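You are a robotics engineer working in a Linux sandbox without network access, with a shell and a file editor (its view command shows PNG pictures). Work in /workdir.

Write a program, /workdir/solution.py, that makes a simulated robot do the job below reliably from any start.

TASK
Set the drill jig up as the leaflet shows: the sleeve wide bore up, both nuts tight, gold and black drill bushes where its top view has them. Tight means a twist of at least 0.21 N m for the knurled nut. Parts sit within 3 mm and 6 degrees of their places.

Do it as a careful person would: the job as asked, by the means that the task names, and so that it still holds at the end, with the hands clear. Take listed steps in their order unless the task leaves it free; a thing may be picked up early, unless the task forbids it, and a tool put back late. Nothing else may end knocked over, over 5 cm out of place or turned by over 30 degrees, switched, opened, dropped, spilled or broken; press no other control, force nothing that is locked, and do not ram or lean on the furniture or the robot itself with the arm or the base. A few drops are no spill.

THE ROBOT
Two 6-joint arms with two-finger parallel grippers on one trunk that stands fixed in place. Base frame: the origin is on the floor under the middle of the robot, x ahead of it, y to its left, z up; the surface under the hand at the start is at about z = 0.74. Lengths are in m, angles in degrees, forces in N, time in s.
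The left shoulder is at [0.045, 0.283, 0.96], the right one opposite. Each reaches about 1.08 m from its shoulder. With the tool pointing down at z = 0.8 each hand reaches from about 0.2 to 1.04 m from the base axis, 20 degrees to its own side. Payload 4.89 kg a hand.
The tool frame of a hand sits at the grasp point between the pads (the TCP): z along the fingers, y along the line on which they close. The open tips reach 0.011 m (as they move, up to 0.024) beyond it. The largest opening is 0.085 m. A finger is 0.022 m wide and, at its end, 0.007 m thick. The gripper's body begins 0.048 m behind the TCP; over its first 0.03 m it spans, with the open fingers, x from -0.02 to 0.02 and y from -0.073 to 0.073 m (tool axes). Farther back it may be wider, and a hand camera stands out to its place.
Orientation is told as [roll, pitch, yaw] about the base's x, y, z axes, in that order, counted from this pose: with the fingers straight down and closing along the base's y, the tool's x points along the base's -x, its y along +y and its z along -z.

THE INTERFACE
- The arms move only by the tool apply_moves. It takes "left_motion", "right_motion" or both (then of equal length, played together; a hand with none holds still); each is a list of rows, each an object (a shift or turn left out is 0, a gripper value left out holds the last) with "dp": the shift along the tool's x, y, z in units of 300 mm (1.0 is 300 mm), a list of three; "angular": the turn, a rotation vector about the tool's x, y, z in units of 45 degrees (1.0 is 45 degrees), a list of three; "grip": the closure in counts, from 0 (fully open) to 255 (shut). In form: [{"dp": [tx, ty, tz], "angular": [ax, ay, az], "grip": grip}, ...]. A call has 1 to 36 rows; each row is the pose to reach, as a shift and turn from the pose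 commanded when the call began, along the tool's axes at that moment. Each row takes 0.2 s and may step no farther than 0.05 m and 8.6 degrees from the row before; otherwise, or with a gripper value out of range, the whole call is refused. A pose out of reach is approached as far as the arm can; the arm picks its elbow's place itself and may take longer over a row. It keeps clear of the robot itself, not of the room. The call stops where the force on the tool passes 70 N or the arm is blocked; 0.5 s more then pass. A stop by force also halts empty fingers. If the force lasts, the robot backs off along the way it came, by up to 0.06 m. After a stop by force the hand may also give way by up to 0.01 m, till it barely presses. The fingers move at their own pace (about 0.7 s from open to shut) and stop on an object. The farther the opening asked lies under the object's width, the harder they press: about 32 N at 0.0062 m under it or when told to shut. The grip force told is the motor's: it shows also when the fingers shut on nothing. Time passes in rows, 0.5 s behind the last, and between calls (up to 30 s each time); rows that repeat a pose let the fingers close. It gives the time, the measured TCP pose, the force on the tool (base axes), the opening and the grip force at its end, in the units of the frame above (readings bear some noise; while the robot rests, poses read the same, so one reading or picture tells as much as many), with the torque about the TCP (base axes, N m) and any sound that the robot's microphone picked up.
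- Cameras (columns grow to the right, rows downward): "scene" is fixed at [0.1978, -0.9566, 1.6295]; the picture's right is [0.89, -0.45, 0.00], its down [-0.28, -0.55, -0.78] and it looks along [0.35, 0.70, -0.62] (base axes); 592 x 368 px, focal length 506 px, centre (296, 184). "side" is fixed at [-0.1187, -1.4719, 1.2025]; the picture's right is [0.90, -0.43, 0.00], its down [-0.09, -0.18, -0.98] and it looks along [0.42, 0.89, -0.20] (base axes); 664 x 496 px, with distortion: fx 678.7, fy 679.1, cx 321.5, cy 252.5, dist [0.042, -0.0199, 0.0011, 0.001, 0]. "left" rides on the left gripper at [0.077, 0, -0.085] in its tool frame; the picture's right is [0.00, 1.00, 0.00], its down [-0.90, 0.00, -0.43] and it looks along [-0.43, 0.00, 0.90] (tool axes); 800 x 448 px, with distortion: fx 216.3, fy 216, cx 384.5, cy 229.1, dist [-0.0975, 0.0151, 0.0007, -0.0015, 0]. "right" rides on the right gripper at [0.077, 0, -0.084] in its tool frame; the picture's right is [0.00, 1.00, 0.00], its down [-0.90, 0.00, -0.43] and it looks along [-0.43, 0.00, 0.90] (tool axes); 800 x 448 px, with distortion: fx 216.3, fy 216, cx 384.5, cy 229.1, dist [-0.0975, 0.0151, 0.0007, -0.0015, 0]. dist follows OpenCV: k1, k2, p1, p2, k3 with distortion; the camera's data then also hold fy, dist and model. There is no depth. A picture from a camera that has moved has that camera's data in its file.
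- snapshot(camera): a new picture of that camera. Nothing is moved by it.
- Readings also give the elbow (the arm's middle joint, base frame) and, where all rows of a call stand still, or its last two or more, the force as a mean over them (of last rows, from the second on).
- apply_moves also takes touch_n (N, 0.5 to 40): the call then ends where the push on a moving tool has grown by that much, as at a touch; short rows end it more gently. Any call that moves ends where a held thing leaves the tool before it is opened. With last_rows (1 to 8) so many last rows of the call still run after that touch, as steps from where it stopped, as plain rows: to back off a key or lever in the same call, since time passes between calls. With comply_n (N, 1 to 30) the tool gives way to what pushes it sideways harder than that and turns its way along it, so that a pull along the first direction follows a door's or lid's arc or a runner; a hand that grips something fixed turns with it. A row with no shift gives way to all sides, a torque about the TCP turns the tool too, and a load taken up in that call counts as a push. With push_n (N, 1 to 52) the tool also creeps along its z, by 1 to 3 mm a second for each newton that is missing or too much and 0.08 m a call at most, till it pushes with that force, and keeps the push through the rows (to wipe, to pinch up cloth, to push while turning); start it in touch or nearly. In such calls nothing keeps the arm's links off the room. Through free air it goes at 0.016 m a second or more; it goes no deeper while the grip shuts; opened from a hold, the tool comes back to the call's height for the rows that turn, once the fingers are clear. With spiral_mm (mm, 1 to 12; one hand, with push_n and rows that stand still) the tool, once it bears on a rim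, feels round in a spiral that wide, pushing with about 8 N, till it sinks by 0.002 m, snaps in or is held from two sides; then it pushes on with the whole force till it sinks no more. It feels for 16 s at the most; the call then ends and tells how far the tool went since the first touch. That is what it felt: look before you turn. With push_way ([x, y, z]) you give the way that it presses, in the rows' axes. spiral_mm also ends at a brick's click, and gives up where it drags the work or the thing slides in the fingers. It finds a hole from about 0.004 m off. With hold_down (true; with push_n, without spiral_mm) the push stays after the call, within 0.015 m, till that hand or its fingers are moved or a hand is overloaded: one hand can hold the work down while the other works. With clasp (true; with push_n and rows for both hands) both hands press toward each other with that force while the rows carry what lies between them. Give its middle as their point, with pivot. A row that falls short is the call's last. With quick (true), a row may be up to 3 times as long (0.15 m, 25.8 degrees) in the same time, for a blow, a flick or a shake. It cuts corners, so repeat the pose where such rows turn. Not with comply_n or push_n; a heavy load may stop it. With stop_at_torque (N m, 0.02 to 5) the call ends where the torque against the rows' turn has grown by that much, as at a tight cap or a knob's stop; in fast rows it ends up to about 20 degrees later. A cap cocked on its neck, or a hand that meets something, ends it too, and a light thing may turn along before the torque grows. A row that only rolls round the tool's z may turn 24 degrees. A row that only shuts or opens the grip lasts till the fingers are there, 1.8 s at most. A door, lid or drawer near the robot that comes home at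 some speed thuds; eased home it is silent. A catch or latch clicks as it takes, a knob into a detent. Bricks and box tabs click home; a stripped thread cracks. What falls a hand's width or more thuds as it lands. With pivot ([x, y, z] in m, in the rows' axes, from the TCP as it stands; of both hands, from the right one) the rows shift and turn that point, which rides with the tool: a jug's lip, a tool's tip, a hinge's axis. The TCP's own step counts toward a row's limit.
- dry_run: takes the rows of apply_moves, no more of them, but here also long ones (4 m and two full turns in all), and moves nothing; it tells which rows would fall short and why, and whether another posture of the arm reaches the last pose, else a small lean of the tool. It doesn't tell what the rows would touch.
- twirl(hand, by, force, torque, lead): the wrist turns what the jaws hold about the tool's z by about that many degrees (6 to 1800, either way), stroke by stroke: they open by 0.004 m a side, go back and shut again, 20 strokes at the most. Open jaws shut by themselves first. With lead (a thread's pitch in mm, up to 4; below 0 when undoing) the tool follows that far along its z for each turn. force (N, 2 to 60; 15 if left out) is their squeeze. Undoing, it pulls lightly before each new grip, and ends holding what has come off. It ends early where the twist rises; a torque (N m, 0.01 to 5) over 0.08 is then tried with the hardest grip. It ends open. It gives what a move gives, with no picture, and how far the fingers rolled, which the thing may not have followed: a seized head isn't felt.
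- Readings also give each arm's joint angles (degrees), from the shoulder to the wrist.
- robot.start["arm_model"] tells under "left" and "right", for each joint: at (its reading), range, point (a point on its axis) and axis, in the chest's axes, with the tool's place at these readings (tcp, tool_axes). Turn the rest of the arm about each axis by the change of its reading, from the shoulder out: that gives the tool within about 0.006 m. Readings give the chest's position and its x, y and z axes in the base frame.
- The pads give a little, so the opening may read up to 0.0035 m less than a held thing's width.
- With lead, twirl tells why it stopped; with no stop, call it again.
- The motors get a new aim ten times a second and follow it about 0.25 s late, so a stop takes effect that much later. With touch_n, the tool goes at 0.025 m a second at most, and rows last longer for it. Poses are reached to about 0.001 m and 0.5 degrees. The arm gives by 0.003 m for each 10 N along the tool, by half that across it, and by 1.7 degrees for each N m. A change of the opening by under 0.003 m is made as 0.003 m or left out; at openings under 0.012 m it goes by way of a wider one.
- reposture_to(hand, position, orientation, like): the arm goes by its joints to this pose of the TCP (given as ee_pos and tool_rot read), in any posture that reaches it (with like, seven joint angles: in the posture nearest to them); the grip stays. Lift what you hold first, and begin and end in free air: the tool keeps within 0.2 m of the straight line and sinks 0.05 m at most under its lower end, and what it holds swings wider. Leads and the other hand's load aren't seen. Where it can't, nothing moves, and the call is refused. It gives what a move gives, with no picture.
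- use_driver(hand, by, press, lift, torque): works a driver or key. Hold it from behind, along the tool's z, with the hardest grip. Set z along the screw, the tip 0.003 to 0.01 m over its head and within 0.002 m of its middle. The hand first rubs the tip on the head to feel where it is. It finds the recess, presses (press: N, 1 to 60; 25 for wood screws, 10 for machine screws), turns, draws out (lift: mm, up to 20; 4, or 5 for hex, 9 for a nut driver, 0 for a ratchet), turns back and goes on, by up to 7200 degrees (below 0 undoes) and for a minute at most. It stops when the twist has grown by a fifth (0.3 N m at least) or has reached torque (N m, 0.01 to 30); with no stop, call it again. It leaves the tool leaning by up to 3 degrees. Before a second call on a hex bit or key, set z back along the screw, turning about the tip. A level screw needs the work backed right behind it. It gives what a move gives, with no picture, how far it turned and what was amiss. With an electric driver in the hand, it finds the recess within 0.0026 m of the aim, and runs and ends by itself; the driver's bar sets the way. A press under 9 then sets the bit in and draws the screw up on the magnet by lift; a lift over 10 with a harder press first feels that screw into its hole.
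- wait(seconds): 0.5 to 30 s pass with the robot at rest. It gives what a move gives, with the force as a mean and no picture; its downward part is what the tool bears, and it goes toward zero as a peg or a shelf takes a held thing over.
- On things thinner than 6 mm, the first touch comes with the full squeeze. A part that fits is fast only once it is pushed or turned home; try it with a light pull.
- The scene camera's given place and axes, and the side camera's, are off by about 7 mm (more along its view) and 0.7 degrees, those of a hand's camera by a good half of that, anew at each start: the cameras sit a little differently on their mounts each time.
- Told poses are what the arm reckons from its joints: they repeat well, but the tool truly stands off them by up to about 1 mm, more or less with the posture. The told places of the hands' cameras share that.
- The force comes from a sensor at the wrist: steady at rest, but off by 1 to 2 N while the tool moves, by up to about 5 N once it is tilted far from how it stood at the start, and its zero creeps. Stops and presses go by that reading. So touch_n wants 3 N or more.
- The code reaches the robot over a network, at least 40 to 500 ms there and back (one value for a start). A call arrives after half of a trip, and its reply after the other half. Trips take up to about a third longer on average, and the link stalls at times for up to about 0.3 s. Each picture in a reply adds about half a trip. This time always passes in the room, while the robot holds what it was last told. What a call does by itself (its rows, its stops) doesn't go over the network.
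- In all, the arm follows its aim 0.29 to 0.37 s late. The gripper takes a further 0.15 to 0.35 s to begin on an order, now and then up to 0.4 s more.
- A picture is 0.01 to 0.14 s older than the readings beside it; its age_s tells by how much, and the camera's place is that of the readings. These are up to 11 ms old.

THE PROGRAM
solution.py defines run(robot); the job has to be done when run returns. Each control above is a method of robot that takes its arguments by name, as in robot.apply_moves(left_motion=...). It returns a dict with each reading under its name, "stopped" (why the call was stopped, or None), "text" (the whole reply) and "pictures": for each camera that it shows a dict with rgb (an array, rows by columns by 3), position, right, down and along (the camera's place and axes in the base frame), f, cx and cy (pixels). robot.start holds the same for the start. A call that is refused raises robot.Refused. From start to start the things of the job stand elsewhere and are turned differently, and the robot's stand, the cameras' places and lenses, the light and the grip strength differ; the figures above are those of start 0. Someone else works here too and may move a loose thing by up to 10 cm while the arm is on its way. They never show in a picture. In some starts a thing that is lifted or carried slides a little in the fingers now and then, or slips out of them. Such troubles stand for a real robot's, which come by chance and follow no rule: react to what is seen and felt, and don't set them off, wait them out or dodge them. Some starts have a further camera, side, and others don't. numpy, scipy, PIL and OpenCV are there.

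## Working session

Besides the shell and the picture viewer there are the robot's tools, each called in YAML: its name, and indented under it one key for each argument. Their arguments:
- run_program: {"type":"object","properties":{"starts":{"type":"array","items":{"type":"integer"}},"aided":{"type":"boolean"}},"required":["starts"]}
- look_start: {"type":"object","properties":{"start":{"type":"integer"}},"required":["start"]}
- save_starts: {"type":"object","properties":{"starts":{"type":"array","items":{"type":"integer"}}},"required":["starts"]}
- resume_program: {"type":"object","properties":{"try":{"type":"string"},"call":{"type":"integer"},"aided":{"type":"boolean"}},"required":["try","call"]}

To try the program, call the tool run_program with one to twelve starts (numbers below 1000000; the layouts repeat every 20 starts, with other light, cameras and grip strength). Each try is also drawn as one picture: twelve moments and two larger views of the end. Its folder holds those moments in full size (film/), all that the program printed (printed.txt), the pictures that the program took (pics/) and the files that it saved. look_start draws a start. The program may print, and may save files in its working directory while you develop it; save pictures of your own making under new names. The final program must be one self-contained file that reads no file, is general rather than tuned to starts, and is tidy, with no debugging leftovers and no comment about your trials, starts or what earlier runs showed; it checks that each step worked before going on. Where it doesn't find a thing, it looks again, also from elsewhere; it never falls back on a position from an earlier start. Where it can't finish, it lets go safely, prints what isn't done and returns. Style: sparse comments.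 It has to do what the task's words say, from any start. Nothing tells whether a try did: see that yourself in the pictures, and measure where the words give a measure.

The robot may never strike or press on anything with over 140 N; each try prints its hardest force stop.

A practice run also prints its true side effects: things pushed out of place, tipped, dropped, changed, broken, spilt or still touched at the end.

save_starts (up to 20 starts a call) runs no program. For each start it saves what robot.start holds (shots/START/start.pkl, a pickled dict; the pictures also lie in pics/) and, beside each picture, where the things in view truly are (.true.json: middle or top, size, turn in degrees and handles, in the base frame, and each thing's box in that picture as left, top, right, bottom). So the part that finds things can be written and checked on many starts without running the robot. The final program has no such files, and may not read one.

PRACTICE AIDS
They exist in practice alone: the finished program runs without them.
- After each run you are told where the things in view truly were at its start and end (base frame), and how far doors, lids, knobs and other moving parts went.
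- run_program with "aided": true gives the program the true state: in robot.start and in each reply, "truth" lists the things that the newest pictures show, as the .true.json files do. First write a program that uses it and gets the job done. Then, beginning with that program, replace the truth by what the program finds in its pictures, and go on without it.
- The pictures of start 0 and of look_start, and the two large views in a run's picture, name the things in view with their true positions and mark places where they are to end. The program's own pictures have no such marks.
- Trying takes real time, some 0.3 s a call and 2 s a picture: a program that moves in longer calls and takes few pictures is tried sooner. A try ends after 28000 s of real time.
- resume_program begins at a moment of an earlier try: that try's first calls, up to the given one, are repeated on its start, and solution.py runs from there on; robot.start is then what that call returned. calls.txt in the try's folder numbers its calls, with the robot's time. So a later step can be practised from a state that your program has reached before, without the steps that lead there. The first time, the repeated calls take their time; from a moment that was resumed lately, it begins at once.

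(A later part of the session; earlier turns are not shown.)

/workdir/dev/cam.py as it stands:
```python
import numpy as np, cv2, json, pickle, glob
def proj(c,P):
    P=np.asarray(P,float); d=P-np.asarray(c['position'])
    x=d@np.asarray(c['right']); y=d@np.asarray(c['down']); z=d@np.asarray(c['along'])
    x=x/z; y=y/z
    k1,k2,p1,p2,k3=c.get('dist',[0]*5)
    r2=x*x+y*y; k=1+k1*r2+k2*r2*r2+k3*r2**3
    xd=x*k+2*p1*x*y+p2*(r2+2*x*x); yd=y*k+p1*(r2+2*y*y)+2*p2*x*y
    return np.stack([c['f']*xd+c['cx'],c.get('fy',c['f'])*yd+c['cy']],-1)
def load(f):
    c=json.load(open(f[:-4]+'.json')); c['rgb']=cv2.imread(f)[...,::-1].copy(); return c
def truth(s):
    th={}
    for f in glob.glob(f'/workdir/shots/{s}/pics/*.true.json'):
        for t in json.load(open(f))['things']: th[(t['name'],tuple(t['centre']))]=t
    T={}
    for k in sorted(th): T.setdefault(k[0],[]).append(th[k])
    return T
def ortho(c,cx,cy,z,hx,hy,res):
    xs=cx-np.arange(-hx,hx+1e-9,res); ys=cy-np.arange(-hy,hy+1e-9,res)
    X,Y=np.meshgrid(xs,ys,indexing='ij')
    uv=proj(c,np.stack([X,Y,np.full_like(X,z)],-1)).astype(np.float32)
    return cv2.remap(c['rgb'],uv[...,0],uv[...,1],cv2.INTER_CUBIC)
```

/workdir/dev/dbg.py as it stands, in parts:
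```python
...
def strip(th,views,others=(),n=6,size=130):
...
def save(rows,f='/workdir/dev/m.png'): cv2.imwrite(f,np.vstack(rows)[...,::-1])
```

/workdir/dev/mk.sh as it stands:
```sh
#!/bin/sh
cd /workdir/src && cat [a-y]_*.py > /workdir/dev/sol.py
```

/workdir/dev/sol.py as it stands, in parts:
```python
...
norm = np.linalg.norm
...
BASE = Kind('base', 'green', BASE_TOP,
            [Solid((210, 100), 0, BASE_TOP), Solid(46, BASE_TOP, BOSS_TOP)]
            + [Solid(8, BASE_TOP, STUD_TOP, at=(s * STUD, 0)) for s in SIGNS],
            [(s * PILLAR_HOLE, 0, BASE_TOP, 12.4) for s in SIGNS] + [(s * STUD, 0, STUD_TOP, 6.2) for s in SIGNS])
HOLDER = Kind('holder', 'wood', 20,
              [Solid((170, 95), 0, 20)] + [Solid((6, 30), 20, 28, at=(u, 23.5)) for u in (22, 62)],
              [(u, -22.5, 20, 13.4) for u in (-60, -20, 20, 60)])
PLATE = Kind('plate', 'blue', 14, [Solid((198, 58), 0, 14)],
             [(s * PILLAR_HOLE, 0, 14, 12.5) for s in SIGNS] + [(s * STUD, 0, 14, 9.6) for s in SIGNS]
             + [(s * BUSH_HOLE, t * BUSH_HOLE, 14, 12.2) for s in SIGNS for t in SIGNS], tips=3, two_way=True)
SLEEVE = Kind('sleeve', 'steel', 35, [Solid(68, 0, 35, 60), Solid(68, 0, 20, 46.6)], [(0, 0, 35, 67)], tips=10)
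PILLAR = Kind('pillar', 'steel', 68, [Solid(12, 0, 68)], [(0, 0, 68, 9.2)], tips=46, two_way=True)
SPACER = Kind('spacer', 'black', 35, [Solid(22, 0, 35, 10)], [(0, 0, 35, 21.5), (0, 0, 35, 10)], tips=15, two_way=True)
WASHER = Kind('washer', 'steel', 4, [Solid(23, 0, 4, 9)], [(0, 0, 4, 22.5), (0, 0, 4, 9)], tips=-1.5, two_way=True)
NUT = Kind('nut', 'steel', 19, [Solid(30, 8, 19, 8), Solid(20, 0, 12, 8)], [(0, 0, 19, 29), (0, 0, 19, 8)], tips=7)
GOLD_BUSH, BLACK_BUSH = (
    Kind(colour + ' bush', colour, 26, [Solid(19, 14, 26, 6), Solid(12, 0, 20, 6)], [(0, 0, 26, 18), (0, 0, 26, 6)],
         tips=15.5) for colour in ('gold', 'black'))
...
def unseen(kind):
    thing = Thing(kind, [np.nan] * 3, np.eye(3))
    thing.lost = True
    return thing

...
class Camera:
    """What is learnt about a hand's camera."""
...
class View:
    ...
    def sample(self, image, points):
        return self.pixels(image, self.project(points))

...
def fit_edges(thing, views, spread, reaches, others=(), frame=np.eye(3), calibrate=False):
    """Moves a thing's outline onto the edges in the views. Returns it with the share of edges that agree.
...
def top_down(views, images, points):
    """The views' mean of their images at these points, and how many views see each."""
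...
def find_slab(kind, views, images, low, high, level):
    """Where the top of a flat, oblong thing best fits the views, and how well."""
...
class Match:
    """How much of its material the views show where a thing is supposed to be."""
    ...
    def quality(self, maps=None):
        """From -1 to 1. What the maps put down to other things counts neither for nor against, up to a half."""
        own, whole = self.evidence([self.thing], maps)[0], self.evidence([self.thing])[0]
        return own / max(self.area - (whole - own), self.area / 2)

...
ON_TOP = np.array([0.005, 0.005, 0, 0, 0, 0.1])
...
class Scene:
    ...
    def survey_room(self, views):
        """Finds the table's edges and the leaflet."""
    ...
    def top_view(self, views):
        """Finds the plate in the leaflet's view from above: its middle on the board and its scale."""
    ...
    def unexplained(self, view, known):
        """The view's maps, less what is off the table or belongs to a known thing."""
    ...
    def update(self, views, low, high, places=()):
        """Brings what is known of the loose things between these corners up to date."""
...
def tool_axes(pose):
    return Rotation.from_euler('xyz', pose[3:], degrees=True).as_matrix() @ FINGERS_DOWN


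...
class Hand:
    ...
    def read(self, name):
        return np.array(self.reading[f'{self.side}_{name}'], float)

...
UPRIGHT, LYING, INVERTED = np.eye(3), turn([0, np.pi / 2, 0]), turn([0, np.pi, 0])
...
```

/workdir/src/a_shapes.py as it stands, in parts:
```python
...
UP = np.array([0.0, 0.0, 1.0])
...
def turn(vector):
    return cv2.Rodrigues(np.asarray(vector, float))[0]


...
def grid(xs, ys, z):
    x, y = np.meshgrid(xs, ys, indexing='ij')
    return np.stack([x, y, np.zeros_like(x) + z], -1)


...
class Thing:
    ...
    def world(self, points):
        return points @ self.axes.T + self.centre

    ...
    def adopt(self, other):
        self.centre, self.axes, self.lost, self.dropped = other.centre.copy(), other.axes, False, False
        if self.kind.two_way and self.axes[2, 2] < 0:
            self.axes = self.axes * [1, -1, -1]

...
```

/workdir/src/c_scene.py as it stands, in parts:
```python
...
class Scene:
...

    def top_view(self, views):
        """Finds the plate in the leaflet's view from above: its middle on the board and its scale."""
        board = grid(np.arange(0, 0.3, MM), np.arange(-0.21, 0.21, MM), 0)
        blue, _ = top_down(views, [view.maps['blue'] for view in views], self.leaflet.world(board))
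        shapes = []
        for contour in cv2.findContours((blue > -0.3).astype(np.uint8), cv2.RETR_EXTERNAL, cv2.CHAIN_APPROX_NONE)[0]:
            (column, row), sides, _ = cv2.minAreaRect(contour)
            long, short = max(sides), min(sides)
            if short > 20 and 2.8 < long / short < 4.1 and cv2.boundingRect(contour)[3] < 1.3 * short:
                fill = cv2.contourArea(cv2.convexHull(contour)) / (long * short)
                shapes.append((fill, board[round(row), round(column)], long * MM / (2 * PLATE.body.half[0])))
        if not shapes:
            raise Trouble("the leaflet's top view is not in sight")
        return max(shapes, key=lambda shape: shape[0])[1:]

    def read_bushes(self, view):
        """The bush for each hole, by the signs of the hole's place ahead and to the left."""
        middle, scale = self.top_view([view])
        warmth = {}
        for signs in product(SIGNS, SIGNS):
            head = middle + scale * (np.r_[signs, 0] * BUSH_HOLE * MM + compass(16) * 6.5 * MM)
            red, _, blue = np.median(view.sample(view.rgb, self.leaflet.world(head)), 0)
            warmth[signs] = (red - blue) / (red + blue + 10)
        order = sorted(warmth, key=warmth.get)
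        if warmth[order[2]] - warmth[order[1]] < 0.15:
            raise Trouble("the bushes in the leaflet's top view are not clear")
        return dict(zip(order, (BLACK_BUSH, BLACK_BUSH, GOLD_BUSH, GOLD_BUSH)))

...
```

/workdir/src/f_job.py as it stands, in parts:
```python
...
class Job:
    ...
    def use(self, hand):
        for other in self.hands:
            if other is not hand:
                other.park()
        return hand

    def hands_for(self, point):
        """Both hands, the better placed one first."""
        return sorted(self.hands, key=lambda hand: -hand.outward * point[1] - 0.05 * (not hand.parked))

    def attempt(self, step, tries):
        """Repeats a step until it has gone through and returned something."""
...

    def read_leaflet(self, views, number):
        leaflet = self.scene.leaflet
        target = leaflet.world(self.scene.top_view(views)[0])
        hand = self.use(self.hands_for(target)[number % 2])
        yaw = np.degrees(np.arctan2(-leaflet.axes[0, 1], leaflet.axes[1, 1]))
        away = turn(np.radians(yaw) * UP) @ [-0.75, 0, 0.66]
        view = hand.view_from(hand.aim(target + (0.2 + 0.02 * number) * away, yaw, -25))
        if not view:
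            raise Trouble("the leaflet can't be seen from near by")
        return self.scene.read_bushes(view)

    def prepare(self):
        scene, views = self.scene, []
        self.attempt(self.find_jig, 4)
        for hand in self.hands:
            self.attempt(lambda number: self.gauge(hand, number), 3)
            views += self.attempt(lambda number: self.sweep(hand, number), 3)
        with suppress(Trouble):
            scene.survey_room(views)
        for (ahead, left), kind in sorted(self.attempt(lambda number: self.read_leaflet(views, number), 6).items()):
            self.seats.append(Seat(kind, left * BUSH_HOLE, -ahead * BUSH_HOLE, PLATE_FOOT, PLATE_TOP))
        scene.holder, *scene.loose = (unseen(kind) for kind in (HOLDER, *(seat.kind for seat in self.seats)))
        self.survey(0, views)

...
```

```bash
cd /workdir/dev; cat > t1.py <<'EOF'
import pickle,sys,time
from sol import *
from cam import truth
NAME={'sleeve':'undrilled steel sleeve','pillar':'guide pillar','spacer':'spacer','washer':'thick washer','nut':'knurled nut','gold bush':'drill bush','black bush':'drill bush','holder':'jig parts holder','plate':'jig plate'}
KINDS=[SLEEVE,PILLAR,PILLAR,SPACER,SPACER,PLATE,WASHER,WASHER,NUT,NUT,GOLD_BUSH,GOLD_BUSH,BLACK_BUSH,BLACK_BUSH]
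def mkview(r,cams,S):
    side,p=list(r['pictures'].items())[0]; rep=r['rep']
    pose=np.r_[rep[side+'_ee_pos'],rep[side+'_tool_rot']]
    v=View(p,cams[side],(pose[:3],tool_axes(pose)),rep[side+'_width'],S); v.side=side; return v
def load(s):
    T=truth(s); log=pickle.load(open(f'../runs/006_start{s}/log.pkl','rb'))
    b=T['drill jig base'][0]['centre'] if 'drill jig base' in T else {6:(0.437,0.06),15:(0.537,-0.04)}[s]
    return T,log,b
def cmp(th,T):
    if th.lost: return th.kind.name+' LOST'
    c=T[NAME[th.kind.name]]; d=th.centre-np.array([t['centre'] for t in c]); i=np.argmin(norm(d,axis=1))
    return f"{th.kind.name} {np.round(d[i]*1e3,1).tolist()} t{th.tilt:.0f}/{c[i]['tilt']} q{th.quality:.2f}"
def setup(s):
    T,log,b=load(s); cams={'left':Camera(),'right':Camera()}
    S=Scene()
    mk=lambda:[(t,mkview(r,cams,S)) for t,r in log if t in('survey','cal')]
    V=mk(); vs=[v for t,v in V if t=='survey']
    S.base,sc=find_slab(BASE,vs,[v.maps['green'] for v in vs],(.3,-.3),(.9,.3),.74)
    for side in('right','left'):
        S.base,sh=fit_edges(S.base,[v for t,v in V if v.side==side and t=='cal'],[.01,.01,0,0,0,.05],(9,7,5,3,2,1.5),calibrate=True)
    S.survey_room(vs)
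    V=mk(); return T,S,V,b
if __name__=='__main__':
  for s in map(int,sys.argv[1:]):
    T,S,V,b=setup(s); vs=[v for t,v in V if t=='survey']
    print('==',s,np.round((S.base.centre[:2]-b[:2])*1e3,2),np.round(S.low-b[:2],3),np.round(S.high-b[:2],3),'leaflet',np.round(S.leaflet.centre[:2]-b[:2],3),S.top_view(vs))
    S.holder,*S.loose=[unseen(k) for k in [HOLDER]+KINDS]
    t0=time.time(); S.update(vs,S.low,S.high)
    print(round(time.time()-t0,1),' | '.join(cmp(f,T) for f in [S.holder]+S.loose),'STRAY',[(f.kind.name,np.round(f.centre,3),round(f.quality,2)) for f in S.strays])
EOF
export OMP_NUM_THREADS=1 OPENBLAS_NUM_THREADS=1; (python3 t1.py 6 12 13 > /tmp/a.txt 2>&1 &  python3 t1.py 15 16 17 > /tmp/b.txt 2>&1; wait); cat /tmp/a.txt /tmp/b.txt
```

```text
Traceback (most recent call last):
  File "/workdir/dev/t1.py", line 31, in <module>
    print('==',s,np.round((S.base.centre[:2]-b[:2])*1e3,2),np.round(S.low-b[:2],3),np.round(S.high-b[:2],3),'leaflet',np.round(S.leaflet.centre[:2]-b[:2],3),S.top_view(vs))
                                                                                                                                                             ~~~~~~~~~~^^^^
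  File "/workdir/dev/sol.py", line 555, in top_view
    raise Trouble("the leaflet's top view is not in sight")
sol.Trouble: the leaflet's top view is not in sight
Traceback (most recent call last):
  File "/workdir/dev/t1.py", line 31, in <module>
    print('==',s,np.round((S.base.centre[:2]-b[:2])*1e3,2),np.round(S.low-b[:2],3),np.round(S.high-b[:2],3),'leaflet',np.round(S.leaflet.centre[:2]-b[:2],3),S.top_view(vs))
                                                                                                                                                             ~~~~~~~~~~^^^^
  File "/workdir/dev/sol.py", line 555, in top_view
    raise Trouble("the leaflet's top view is not in sight")
sol.Trouble: the leaflet's top view is not in sight
```

```bash
cd /workdir/dev; cat > v14.py <<'EOF'
from t1 import *
ims=[]
for s in (6,12,15):
    T,S,V,b=setup(s); vs=[v for t,v in V if t=='survey']
    board = grid(np.arange(0, 0.3, MM), np.arange(-0.21, 0.21, MM), 0)
    P=S.leaflet.world(board)
    blue,c=top_down(vs,[v.maps['blue'] for v in vs],P); rgb,c=top_down(vs,[v.rgb for v in vs],P)
    one=[v.sample(v.rgb,P) for v in (vs[2],vs[3])]
    ims.append(np.hstack([x[::-1,::-1] for x in [rgb,np.dstack([(blue+1)*127]*3)]+one]))
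cv2.imwrite('m.png',np.vstack(ims).clip(0,255).astype(np.uint8)[...,::-1])
EOF
python3 v14.py
```

```text
(no output)
```

View /workdir/dev/m.png

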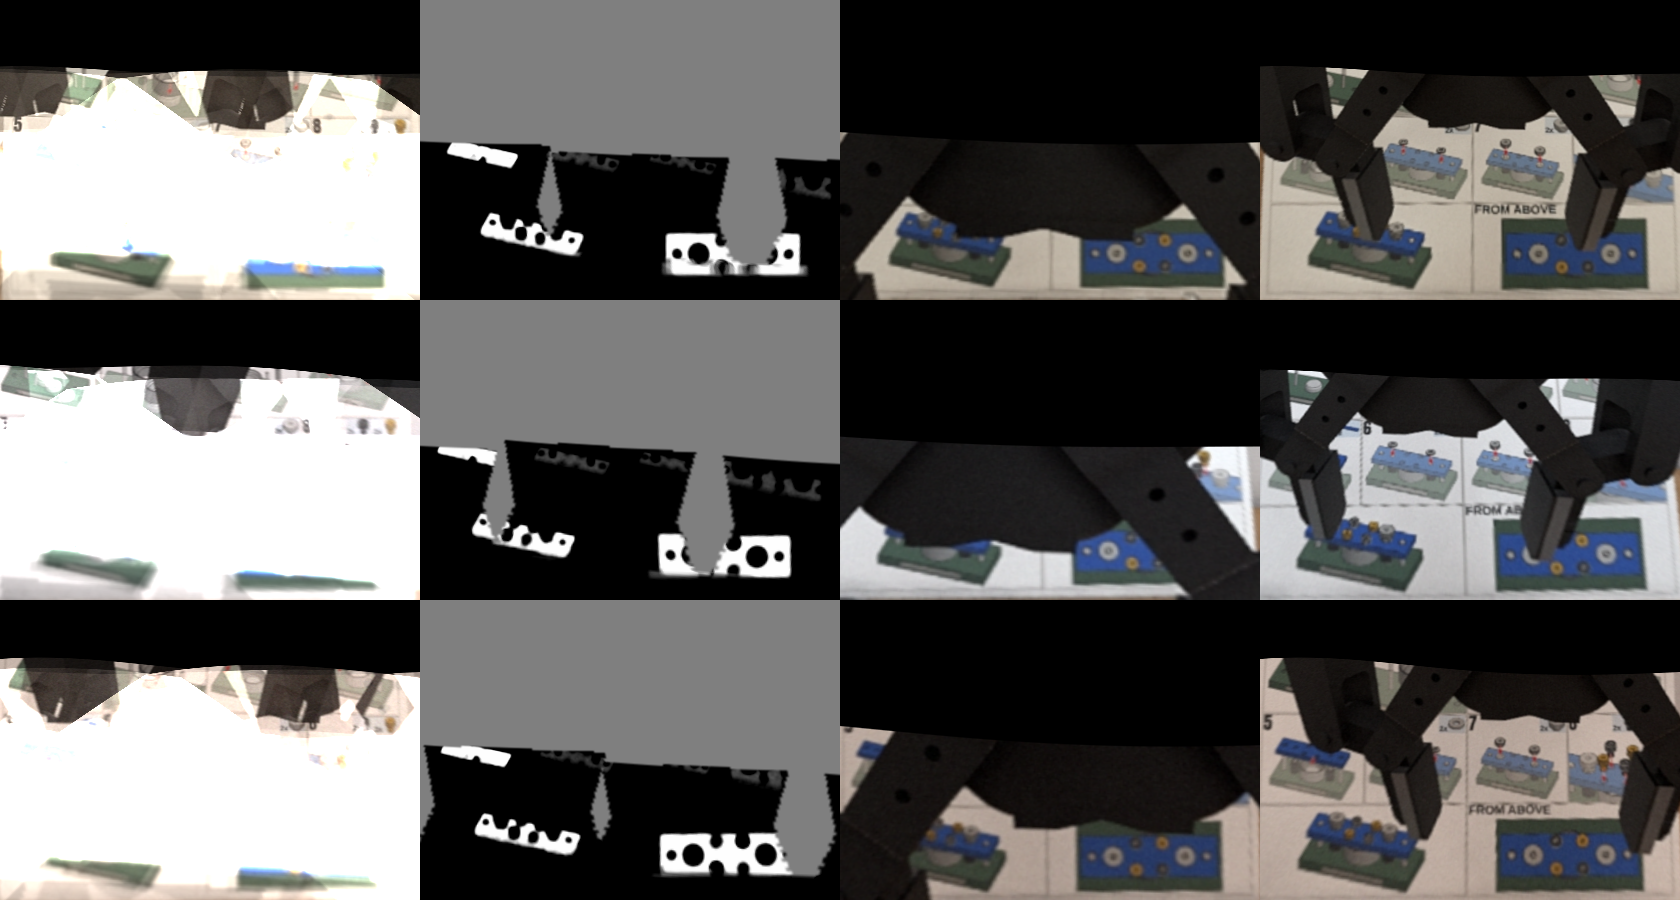

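```bash
cd /workdir; python3 - <<'EOF'
p='/workdir/src/c_scene.py'; s=open(p).read()
s=s.replace("def top_view(self, views):","def top_view(self, view):")
s=s.replace("""        blue, _ = top_down(views, [view.maps['blue'] for view in views], self.leaflet.world(board))
        shapes = []
        for contour in cv2.findContours((blue > -0.3).astype(np.uint8), cv2.RETR_EXTERNAL, cv2.CHAIN_APPROX_NONE)[0]:""",
"""        blue = (view.sample(view.maps['blue'], self.leaflet.world(board)) > 0.1).astype(np.uint8)
        shapes = []
        for contour in cv2.findContours(blue, cv2.RETR_EXTERNAL, cv2.CHAIN_APPROX_NONE)[0]:""")
s=s.replace("self.top_view([view])","self.top_view(view)")
open(p,'w').write(s)
p='/workdir/src/f_job.py'; s=open(p).read()
s=s.replace("""    def read_leaflet(self, views, number):
        leaflet = self.scene.leaflet
        target = leaflet.world(self.scene.top_view(views)[0])
        hand = self.use(self.hands_for(target)[number % 2])
""","""    def read_leaflet(self, number):
        leaflet = self.scene.leaflet
        target = leaflet.world(np.array([0.07 + 0.07 * (number // 3), (-0.08, 0.08, 0)[number % 3], 0]))
        hand = self.use(self.hands_for(target)[0])
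""")
s=s.replace("(0.2 + 0.02 * number) * away","0.2 * away")
s=s.replace("self.attempt(lambda number: self.read_leaflet(views, number), 6)","self.attempt(self.read_leaflet, 9)")
open(p,'w').write(s)
EOF
dev/mk.sh; cd dev; sed -i 's/,S.top_view(vs))/)/' t1.py
export OMP_NUM_THREADS=1 OPENBLAS_NUM_THREADS=1; (python3 t1.py 6 12 13 > /tmp/a.txt 2>&1 &  python3 t1.py 15 16 17 > /tmp/b.txt 2>&1; wait); cat /tmp/a.txt /tmp/b.txt
```

```text
== 6 [-1.27 -0.23] [-0.237 -0.596] [0.359 0.596] leaflet [ 0.195 -0.08 ]
5.4 holder [0.7, 0.3, -4.0] t0/0 q0.00 | sleeve [-1.0, -0.9, 0.5] t0/0 q0.00 | pillar [1.2, -0.4, 0.0] t0/0 q0.00 | pillar [0.8, -0.2, 0.0] t0/0 q0.00 | spacer [-0.0, -0.2, 0.5] t0/0 q0.00 | spacer [-1.0, 0.0, 0.5] t0/0 q0.00 | plate [-1.3, -0.7, 0.0] t0/0 q0.00 | washer [-0.2, 1.3, 0.0] t0/0 q0.00 | washer [0.7, 0.4, 0.0] t0/0 q0.00 | nut [0.5, 1.1, -0.5] t0/0 q0.00 | nut [1.5, 0.5, -0.5] t0/0 q0.00 | gold bush [-0.1, 0.9, 0.0] t0/0 q0.00 | gold bush [0.2, 0.5, 0.0] t0/0 q0.00 | black bush [0.2, -0.6, 0.0] t0/0 q0.00 | black bush [-0.5, 0.6, 0.0] t0/0 q0.00 STRAY []
== 12 [ 0.02 -0.14] [-0.24  -0.608] [0.36  0.596] leaflet [ 0.206 -0.132]
7.2 holder LOST | sleeve [-0.7, 0.4, 0.5] t0/0 q0.00 | pillar [-2.4, -0.6, -0.5] t0/0 q0.00 | pillar [-1.0, 0.1, -5.0] t0/0 q0.00 | spacer [-0.9, -0.0, 0.5] t0/0 q0.00 | spacer [-0.1, -0.9, 0.5] t0/0 q0.00 | plate [0.2, -0.3, -1.8] t1/0 q0.00 | washer LOST | washer LOST | nut [-1.2, -0.9, -0.5] t0/0 q0.00 | nut [-1.6, -3.8, -0.5] t0/0 q0.00 | gold bush [-0.1, 0.1, 0.0] t0/0 q0.00 | gold bush [-1.0, -1.8, 0.0] t0/0 q0.00 | black bush [-2.2, -0.4, 0.0] t0/0 q0.00 | black bush [-1.6, -1.0, 0.0] t0/0 q0.00 STRAY []
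== 13 [0.21 0.21] [-0.24  -0.596] [0.36  0.596] leaflet [ 0.213 -0.06 ]
5.7 holder [-0.8, 0.5, -4.0] t0/0 q0.00 | sleeve [0.1, -0.2, 0.5] t0/0 q0.00 | pillar [-0.2, 0.4, 0.0] t0/0 q0.00 | pillar [-1.1, -0.1, 0.0] t0/0 q0.00 | spacer [-0.7, 0.3, 0.5] t0/0 q0.00 | spacer [-0.3, 0.2, 0.5] t0/0 q0.00 | plate [-0.7, -0.2, 0.0] t0/0 q0.00 | washer [-1.4, 0.4, 0.0] t0/0 q0.00 | washer [-1.9, 0.7, 0.0] t0/0 q0.00 | nut [-0.8, 0.5, -0.5] t0/0 q0.00 | nut [-1.5, 1.5, -0.5] t0/0 q0.00 | gold bush [0.5, 0.7, 0.0] t0/0 q0.00 | gold bush LOST | black bush [-0.2, -0.3, 0.0] t0/0 q0.00 | black bush [0.2, 0.6, 0.0] t0/0 q0.00 STRAY []
== 15 [ 0.4  -0.21] [-0.24  -0.604] [0.36  0.596] leaflet [ 0.199 -0.032]
8.2 holder [-1.8, 1.1, -4.0] t0/0 q0.00 | sleeve [0.7, -1.1, 0.5] t0/0 q0.00 | pillar [1.0, 0.1, 0.0] t0/0 q0.00 | pillar [0.0, -2.5, 15.0] t0/0 q0.00 | spacer [-0.2, 0.7, 0.5] t0/0 q0.00 | spacer [0.0, -0.5, 0.5] t0/0 q0.00 | plate [0.1, -0.7, 0.0] t0/0 q0.00 | washer [-1.1, -0.0, 0.0] t0/0 q0.00 | washer [-0.9, 0.1, 0.0] t0/0 q0.00 | nut [-1.3, -0.6, -0.5] t0/0 q0.00 | nut [-0.6, 1.3, -0.5] t0/0 q0.00 | gold bush [6.9, -7.2, -3.5] t90/0 q0.00 | gold bush [-0.2, -1.2, 6.0] t12/0 q0.00 | black bush [-1.3, -0.5, 0.0] t0/0 q0.00 | black bush [0.2, 1.0, 0.0] t0/0 q0.00 STRAY []
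== 16 [0.11 0.47] [-0.236 -0.596] [0.36  0.596] leaflet [0.209 0.06 ]
6.3 holder [-0.2, -0.1, -4.0] t0/0 q0.00 | sleeve [-0.1, 0.3, 0.5] t0/0 q0.00 | pillar [0.4, -0.5, 0.0] t0/0 q0.00 | pillar [-0.1, -1.0, 0.0] t0/0 q0.00 | spacer [0.2, 0.5, 0.5] t0/0 q0.00 | spacer [-0.0, 0.1, 0.5] t0/0 q0.00 | plate [-0.0, -0.0, 0.0] t0/0 q0.00 | washer [-0.5, 0.2, 0.0] t0/0 q0.00 | washer [-0.2, 0.6, 0.0] t0/0 q0.00 | nut [-0.1, 0.3, -0.5] t0/0 q0.00 | nut [0.9, 0.5, -0.5] t0/0 q0.00 | gold bush [0.7, 0.2, 0.0] t0/0 q0.00 | gold bush [0.5, 0.1, 0.0] t0/0 q0.00 | black bush [0.4, 0.6, 0.0] t0/0 q0.00 | black bush [0.2, -0.8, 0.0] t0/0 q0.00 STRAY []
== 17 [-0.11  0.29] [-0.236 -0.6  ] [0.36  0.596] leaflet [ 0.208 -0.132]
6.9 holder [1.0, -1.3, -4.0] t0/0 q0.00 | sleeve [-0.6, -0.1, 0.5] t0/0 q0.00 | pillar [1.6, -1.9, 0.0] t0/0 q0.00 | pillar [1.3, -1.8, 0.0] t0/0 q0.00 | spacer [-0.5, 0.0, 0.5] t0/0 q0.00 | spacer [-0.6, 0.3, 0.5] t0/0 q0.00 | plate [0.0, -0.0, -2.0] t0/0 q0.00 | washer [0.4, -1.7, 0.0] t0/0 q0.00 | washer [1.1, -1.5, 0.0] t0/0 q0.00 | nut [1.1, -0.6, -0.5] t0/0 q0.00 | nut [0.9, -0.5, -0.5] t0/0 q0.00 | gold bush [1.8, -2.2, 0.0] t0/0 q0.00 | gold bush [0.9, -1.6, 0.5] t90/90 q0.00 | black bush [0.8, -1.2, 0.0] t0/0 q0.00 | black bush [1.3, -0.6, 0.0] t0/0 q0.00 STRAY []
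```

```bash
cd /workdir; sed -i 's/        self.centre, self.axes, self.lost, self.dropped = other.centre.copy(), other.axes, False, False/        self.centre, self.axes, self.quality = other.centre.copy(), other.axes, other.quality\n        self.lost = self.dropped = False/' src/a_shapes.py; dev/mk.sh; cd dev; cat > v15.py <<'EOF'
from t1 import *
import dbg
rows=[]
for s in (6,12,13,15,16,17):
    T,S,V,b=setup(s); vs=[v for t,v in V if t=='survey']
    for kind in (HOLDER,PLATE):
        maps = {view: S.unexplained(view, ()) for view in vs}
        g,sc=find_slab(kind,vs,[maps[v][kind.material] for v in vs],S.low-.03,S.high+.03,S.level)
        f,sh=fit_edges(g,vs,ON_TOP,(4,2,1.5),[S.base]); print(s,cmp(f,T),round(sc,2),round(sh,2),[round(fit_edges(f,[v],ON_TOP,(1.5,),[S.base])[1],2) for v in vs if v.sample(v.clear,f.skin).mean()>.5])
        if s in (12,17): rows.append(dbg.strip(f,vs,size=200,n=4))
    if s in (13,15):
        for t in T['drill bush']:
            th=Thing(GOLD_BUSH,t['centre'],np.eye(3) if t['tilt']==0 else turn(np.radians(t['yaw'])*UP)@LYING)
            if Match(th,vs,[]).quality()>-.6: rows.append(dbg.strip(th,vs,size=200,n=4)); print(t['centre'],t['tilt'],t['yaw'],Match(th,vs,[]).quality(),Match(th,vs,[]).looks)
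dbg.save(rows)
EOF
python3 v15.py
```

```text
6 holder [0.7, 0.3, -4.0] t0/0 q0.00 0.93 0.87 [np.float64(0.98), np.float64(0.98), np.float64(0.98), np.float64(0.93)]
6 plate [-1.3, -0.7, 0.0] t0/0 q0.00 1.53 0.79 [np.float64(0.99), np.float64(0.95), np.float64(0.84)]
12 holder [-0.4, -0.4, -4.0] t0/0 q0.00 0.75 0.46 [np.float64(0.26), np.float64(0.98), np.float64(0.32)]
12 plate [-0.3, -0.7, 0.0] t0/0 q0.00 1.62 0.73 [np.float64(1.0), np.float64(0.98), np.float64(0.87)]
13 holder [-0.8, 0.5, -4.0] t0/0 q0.00 0.91 0.8 [np.float64(0.99), np.float64(0.99), np.float64(0.92)]
13 plate [-0.7, -0.2, 0.0] t0/0 q0.00 1.76 0.86 [np.float64(1.0), np.float64(0.99), np.float64(0.85)]
[0.551, -0.194, 0.753] 0 -58.0 0.2285727292243972 1.77977613850758
[0.78, 0.13, 0.753] 0 114.0 0.8081718831946962 4.891990119171863
15 holder [-1.8, 1.1, -4.0] t0/0 q0.00 0.82 0.56 [np.float64(0.91), np.float64(0.96), np.float64(0.32)]
15 plate [0.1, -0.7, 0.0] t0/0 q0.00 1.63 0.73 [np.float64(0.89), np.float64(0.98), np.float64(1.0)]
[0.488, -0.242, 0.753] 0 -70.0 0.8014247594897935 4.056184302867031
[0.509, -0.257, 0.75] 90 61.0 0.2164240789783984 3.7881575364883124
16 holder [-0.2, -0.1, -4.0] t0/0 q0.00 0.8 0.7 [np.float64(0.99), np.float64(0.98), np.float64(0.85)]
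16 plate [-0.0, -0.0, 0.0] t0/0 q0.00 1.6 0.68 [np.float64(0.52), np.float64(0.87), np.float64(1.0), np.float64(0.98), np.float64(0.81)]
17 holder [1.0, -1.3, -4.0] t0/0 q0.00 0.92 0.75 [np.float64(0.99), np.float64(0.99), np.float64(1.0), np.float64(0.91), np.float64(0.33)]
17 plate [-0.6, -0.1, 0.0] t0/0 q0.00 1.57 0.62 [np.float64(0.18), np.float64(0.95), np.float64(0.95), np.float64(0.76)]
```

View /workdir/dev/m.png

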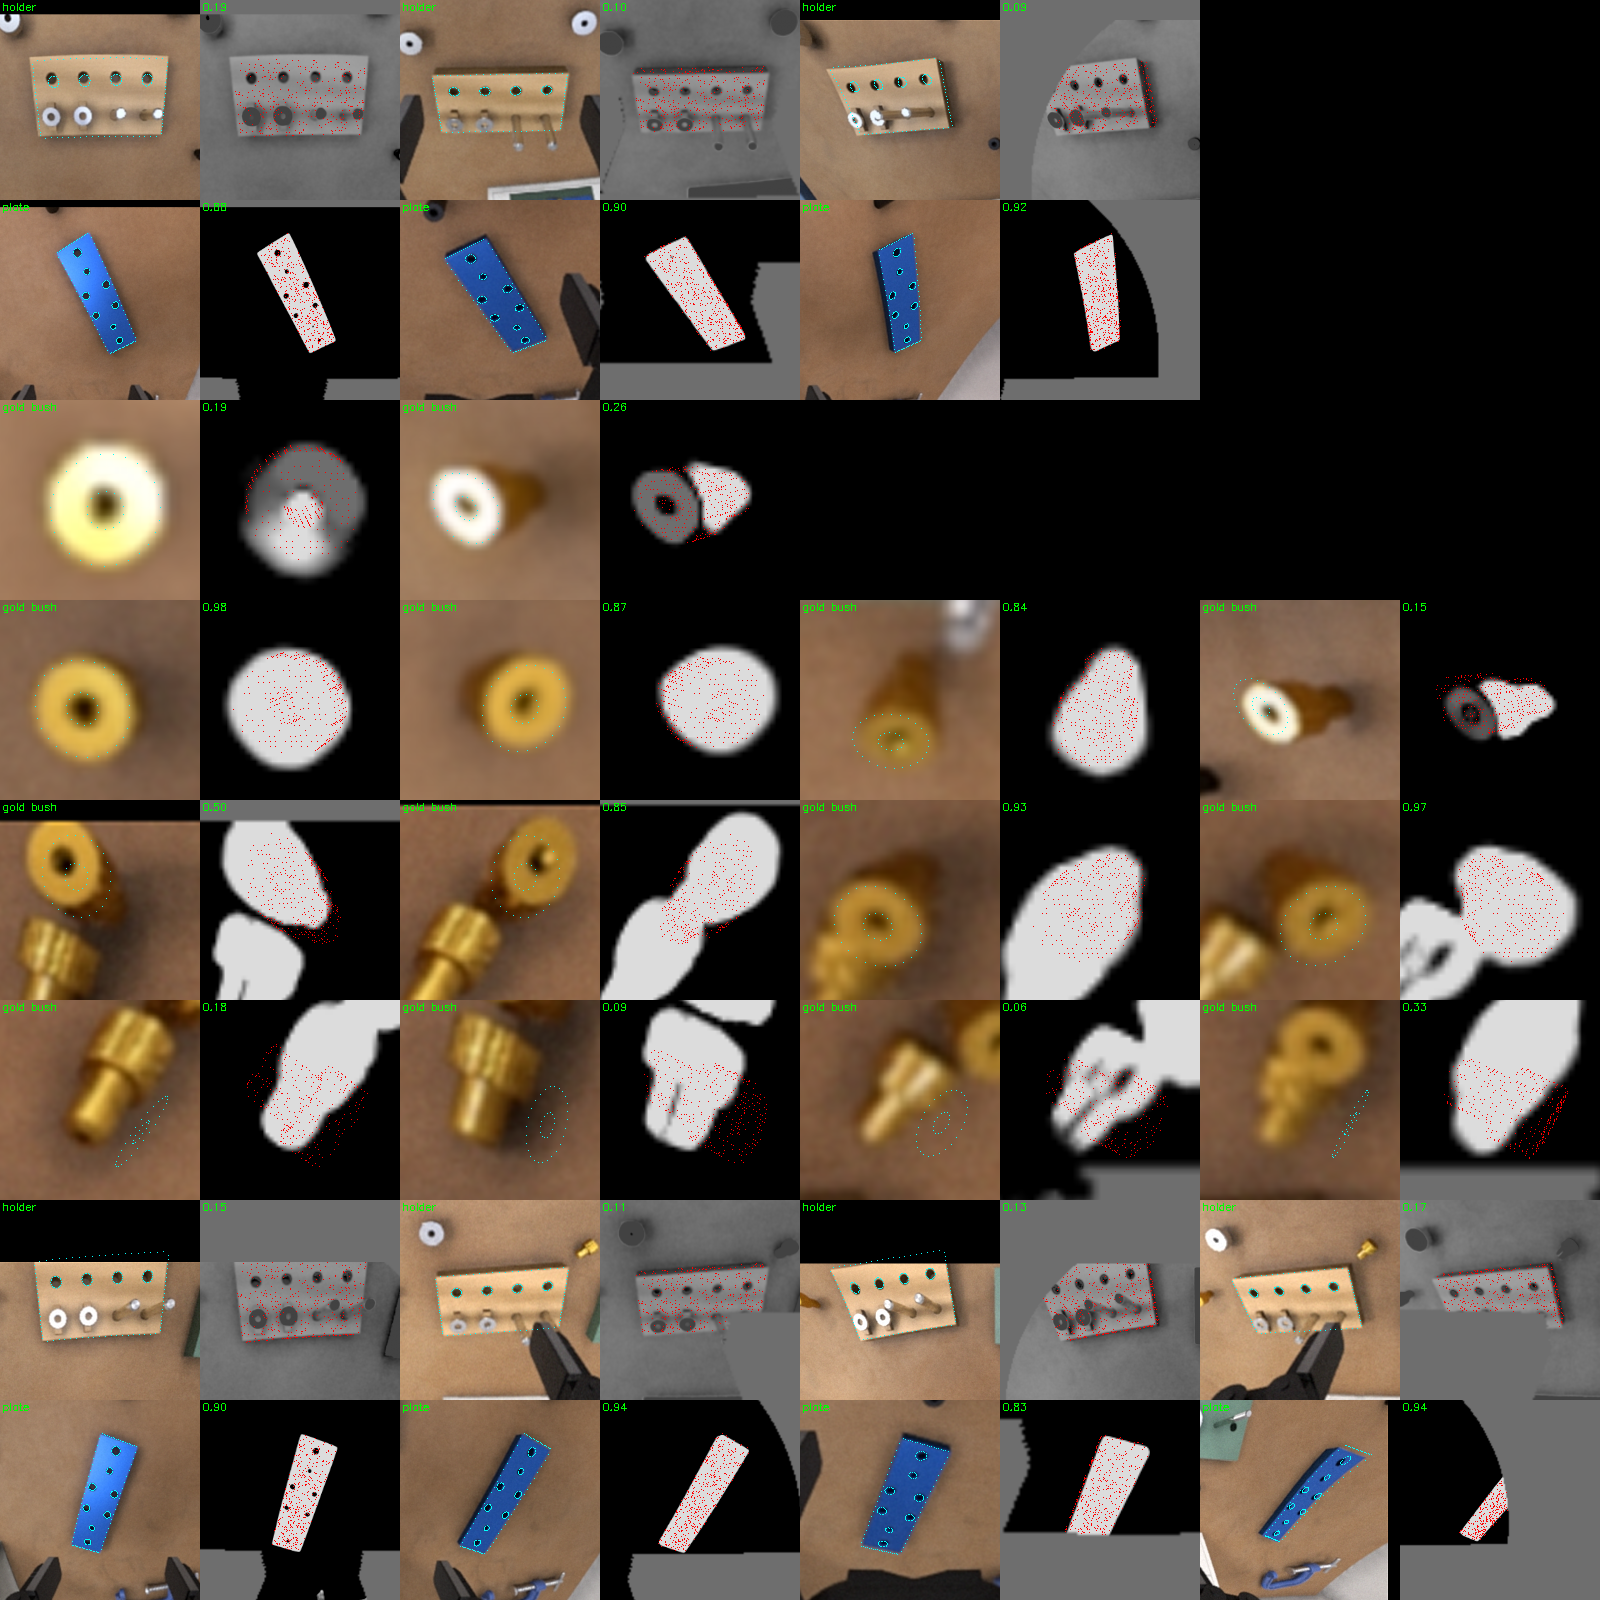

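```bash
cd /workdir/dev; cat > v16.py <<'EOF'
from t1 import *
for s in (6,12,13,15,16,17):
  T,log,b=load(s); S=Scene()
  for mode in ('3','7'):
    cams={'left':Camera(),'right':Camera()}
    V=[(t,mkview(r,cams,S)) for t,r in log if t in('survey','cal')]
    base=Thing(BASE,[b[0],b[1],.752],turn(np.pi/2*UP)); out=[]; shs=[]
    for side in('right','left'):
        f,sh=fit_edges(base,[v for t,v in V if v.side==side and (t=='cal' or mode=='7')],[.01,.01,0,0,0,.05],(9,7,5,3,2,1.5),calibrate=True); shs.append((round(sh,2),np.round((f.centre-base.centre)[:2]*1e3,1).tolist()))
    for kind in (HOLDER,PLATE):
        t=T[NAME[kind.name]][0]; th=Thing(kind,[*t['centre'][:2],.74+kind.half],turn(np.radians(t['yaw'])*UP))
        for tag,v in V:
            if v.sample(v.clear,th.skin).mean()>.8:
                f,sh=fit_edges(th,[v],ON_TOP,(5,3,1.5),[base])
                if sh>.6: out.append(f"{kind.name[0]}{v.side[0]}{tag[0]}{np.round((f.centre-th.centre)[:2]*1e3,1).tolist()}")
    print(s,mode,shs,' '.join(out))
    print('      ',np.round(cams['right'].lens/LENS_SPREAD,1),np.round(cams['left'].lens/LENS_SPREAD,1))
EOF
python3 v16.py
```

```text
6 3 [(np.float64(0.93), [0.4, 0.5]), (np.float64(0.91), [-1.3, -0.2])] hrs[0.5, 0.0] hrs[1.2, 0.3] hls[0.6, 0.9] pls[-1.3, -0.7] pls[-1.1, -0.5]
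       [-0.9 -0.3 -0.4  2.  -0.1 -0.  -0.2 -1.1 -2.8  2.1] [ 0.1 -0.2  0.4  1.   0.7 -0.7 -0.2 -0.9 -2.   1.5]
6 7 [(np.float64(0.92), [0.3, 0.5]), (np.float64(0.93), [-1.2, -0.2])] hrs[0.7, 0.2] hrs[0.6, 0.4] hls[-1.0, 0.5] pls[-0.8, -0.5] pls[-0.5, -1.1]
       [-0.8 -0.2 -0.6  0.5 -0.3  0.4 -0.1 -1.2 -0.8 -0.1] [ 0.1 -0.3  0.3  0.3  0.8 -0.2 -0.1 -0.6 -1.3  0.3]
12 3 [(np.float64(0.84), [-0.8, -0.6]), (np.float64(0.94), [0.0, -0.1])] hrs[-3.7, -1.6] hrs[-0.6, -0.0] hrs[0.1, -6.7] pls[-0.2, -0.6] pls[-1.2, -0.1] pls[0.1, -2.2]
       [-0.4 -0.3  1.3  5.6  0.6 -1.9 -5.2  0.4 -5.1  3. ] [-0.3 -0.9 -1.8  1.1  0.  -0.9 -0.1 -0.9 -1.7  1.4]
12 7 [(np.float64(0.95), [-0.7, -0.5]), (np.float64(0.96), [0.0, -0.2])] hrs[-0.7, -0.6] hrs[-0.8, -0.5] hrs[-0.4, -1.2] pls[-0.1, -0.5] pls[-0.3, -0.8] pls[0.4, -0.3]
       [-0.9 -0.6 -1.6  1.   0.6 -0.3 -0.4 -0.7 -1.   0.1] [-0.3 -1.  -1.7  0.6  0.1 -0.5 -0.3 -0.6 -1.3  0.2]
13 3 [(np.float64(0.95), [-0.9, 0.3]), (np.float64(0.94), [0.2, 0.2])] hrs[-0.8, 0.3] hrs[-1.2, 0.3] hrs[-0.3, 1.1] hrc[-0.2, 2.3] pls[-0.6, -0.2]
       [-0.5  2.  -2.5  1.4 -0.4  0.1 -0.1 -0.5 -1.5  1.6] [-0.1  0.   1.3  0.5  0.2 -0.3 -0.5 -0.5 -1.9  1.7]
13 7 [(np.float64(0.95), [-1.0, 0.3]), (np.float64(0.95), [0.2, 0.2])] hrs[-0.6, 0.4] hrs[-1.0, 0.7] hrs[-0.8, 0.4] hrc[-0.6, 0.2] hlc[0.5, 0.7] pls[-0.0, -0.1]
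       [-0.6  1.9 -2.6  0.2 -0.8  0.   0.1 -1.2 -0.4 -0.3] [-0.  -0.   1.2 -0.8  0.2  0.2 -0.2 -0.2 -0.5 -0.2]
15 3 [(np.float64(0.94), [0.0, 0.5]), (np.float64(0.97), [0.4, -0.2])] hrs[0.6, 1.5] hrs[0.4, 0.5] hrs[-0.3, 1.5] prc[0.9, -1.1] pls[0.5, -0.5] pls[0.2, 0.5] pls[-0.1, -1.2] plc[-0.6, -1.6]
       [-0.3 -1.1 -0.3  0.8 -0.3  0.6 -0.  -0.7 -1.9  0.9] [ 0.4  0.3  0.7  0.8 -0.4 -1.2 -0.2 -0.5 -1.8  1.3]
15 7 [(np.float64(0.92), [-0.0, 0.5]), (np.float64(0.95), [0.4, -0.2])] hrs[0.4, 1.2] hrs[-0.0, 1.4] hrs[0.2, 0.6] prc[-1.0, -0.2] pls[-0.0, -0.2] pls[0.1, -0.4] pls[0.1, -0.5] plc[0.1, -0.6]
       [-0.3 -0.9 -0.5 -0.1 -0.1 -0.   0.1 -0.7 -0.4 -0. ] [ 0.5  0.3  0.8  0.3 -0.8 -0.7 -0.3 -0.6 -1.2  0. ]
16 3 [(np.float64(0.94), [-0.3, -0.0]), (np.float64(0.96), [0.1, 0.5])] hrs[-0.3, -0.4] hrs[-1.3, -0.1] hrs[0.5, 0.7] prc[0.3, -3.2] pls[-0.4, -0.1] plc[2.4, -2.5]
       [ 0.7 -0.7  1.5  0.7 -0.1  0.9  0.  -0.7 -1.5  1.6] [-0.8 -0.2 -2.   2.3 -0.1  0.3 -0.3 -0.6 -2.4  2.7]
16 7 [(np.float64(0.94), [-0.2, -0.0]), (np.float64(0.97), [0.1, 0.4])] hrs[-0.7, -0.1] hrs[-1.0, 0.3] hrs[0.0, -0.0] prc[-0.5, -0.3] pls[0.2, 0.0] plc[0.9, -0.2]
       [ 0.6 -0.6  1.7  0.3  0.2  0.8 -0.3 -0.7 -1.   0.4] [-0.8 -0.3 -1.9  1.3 -0.2 -0.1 -0.4 -0.8 -1.6  0.4]
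17 3 [(np.float64(0.94), [1.0, -1.4]), (np.float64(0.94), [-0.1, 0.3])] hrs[1.0, -1.8] hrs[0.6, -1.0] hrs[2.1, -1.0] hrc[2.3, 0.2] hlc[1.9, 1.7] pls[-0.5, -0.0] pls[-1.3, 0.9] pls[-0.7, -1.6]
       [-0.6 -0.7  0.   1.7 -0.8 -0.9 -0.1 -0.3 -2.2  1.6] [ 0.4  0.6 -0.7  2.   0.3 -0.6  0.  -0.9 -2.   2. ]
17 7 [(np.float64(0.95), [1.0, -1.5]), (np.float64(0.95), [-0.1, 0.3])] hrs[0.8, -1.3] hrs[0.8, -0.9] hrs[0.7, -1.5] hrc[1.4, -1.5] hlc[0.0, 0.9] pls[-0.5, -0.1] pls[-0.8, -0.4] pls[0.0, -0.9]
       [-0.6 -0.7  0.   0.8 -1.2 -0.8 -0.1 -0.9 -1.2 -0.1] [ 0.4  0.5 -0.6  1.1  0.2 -0.  -0.1 -0.8 -1.2  0.5]
```

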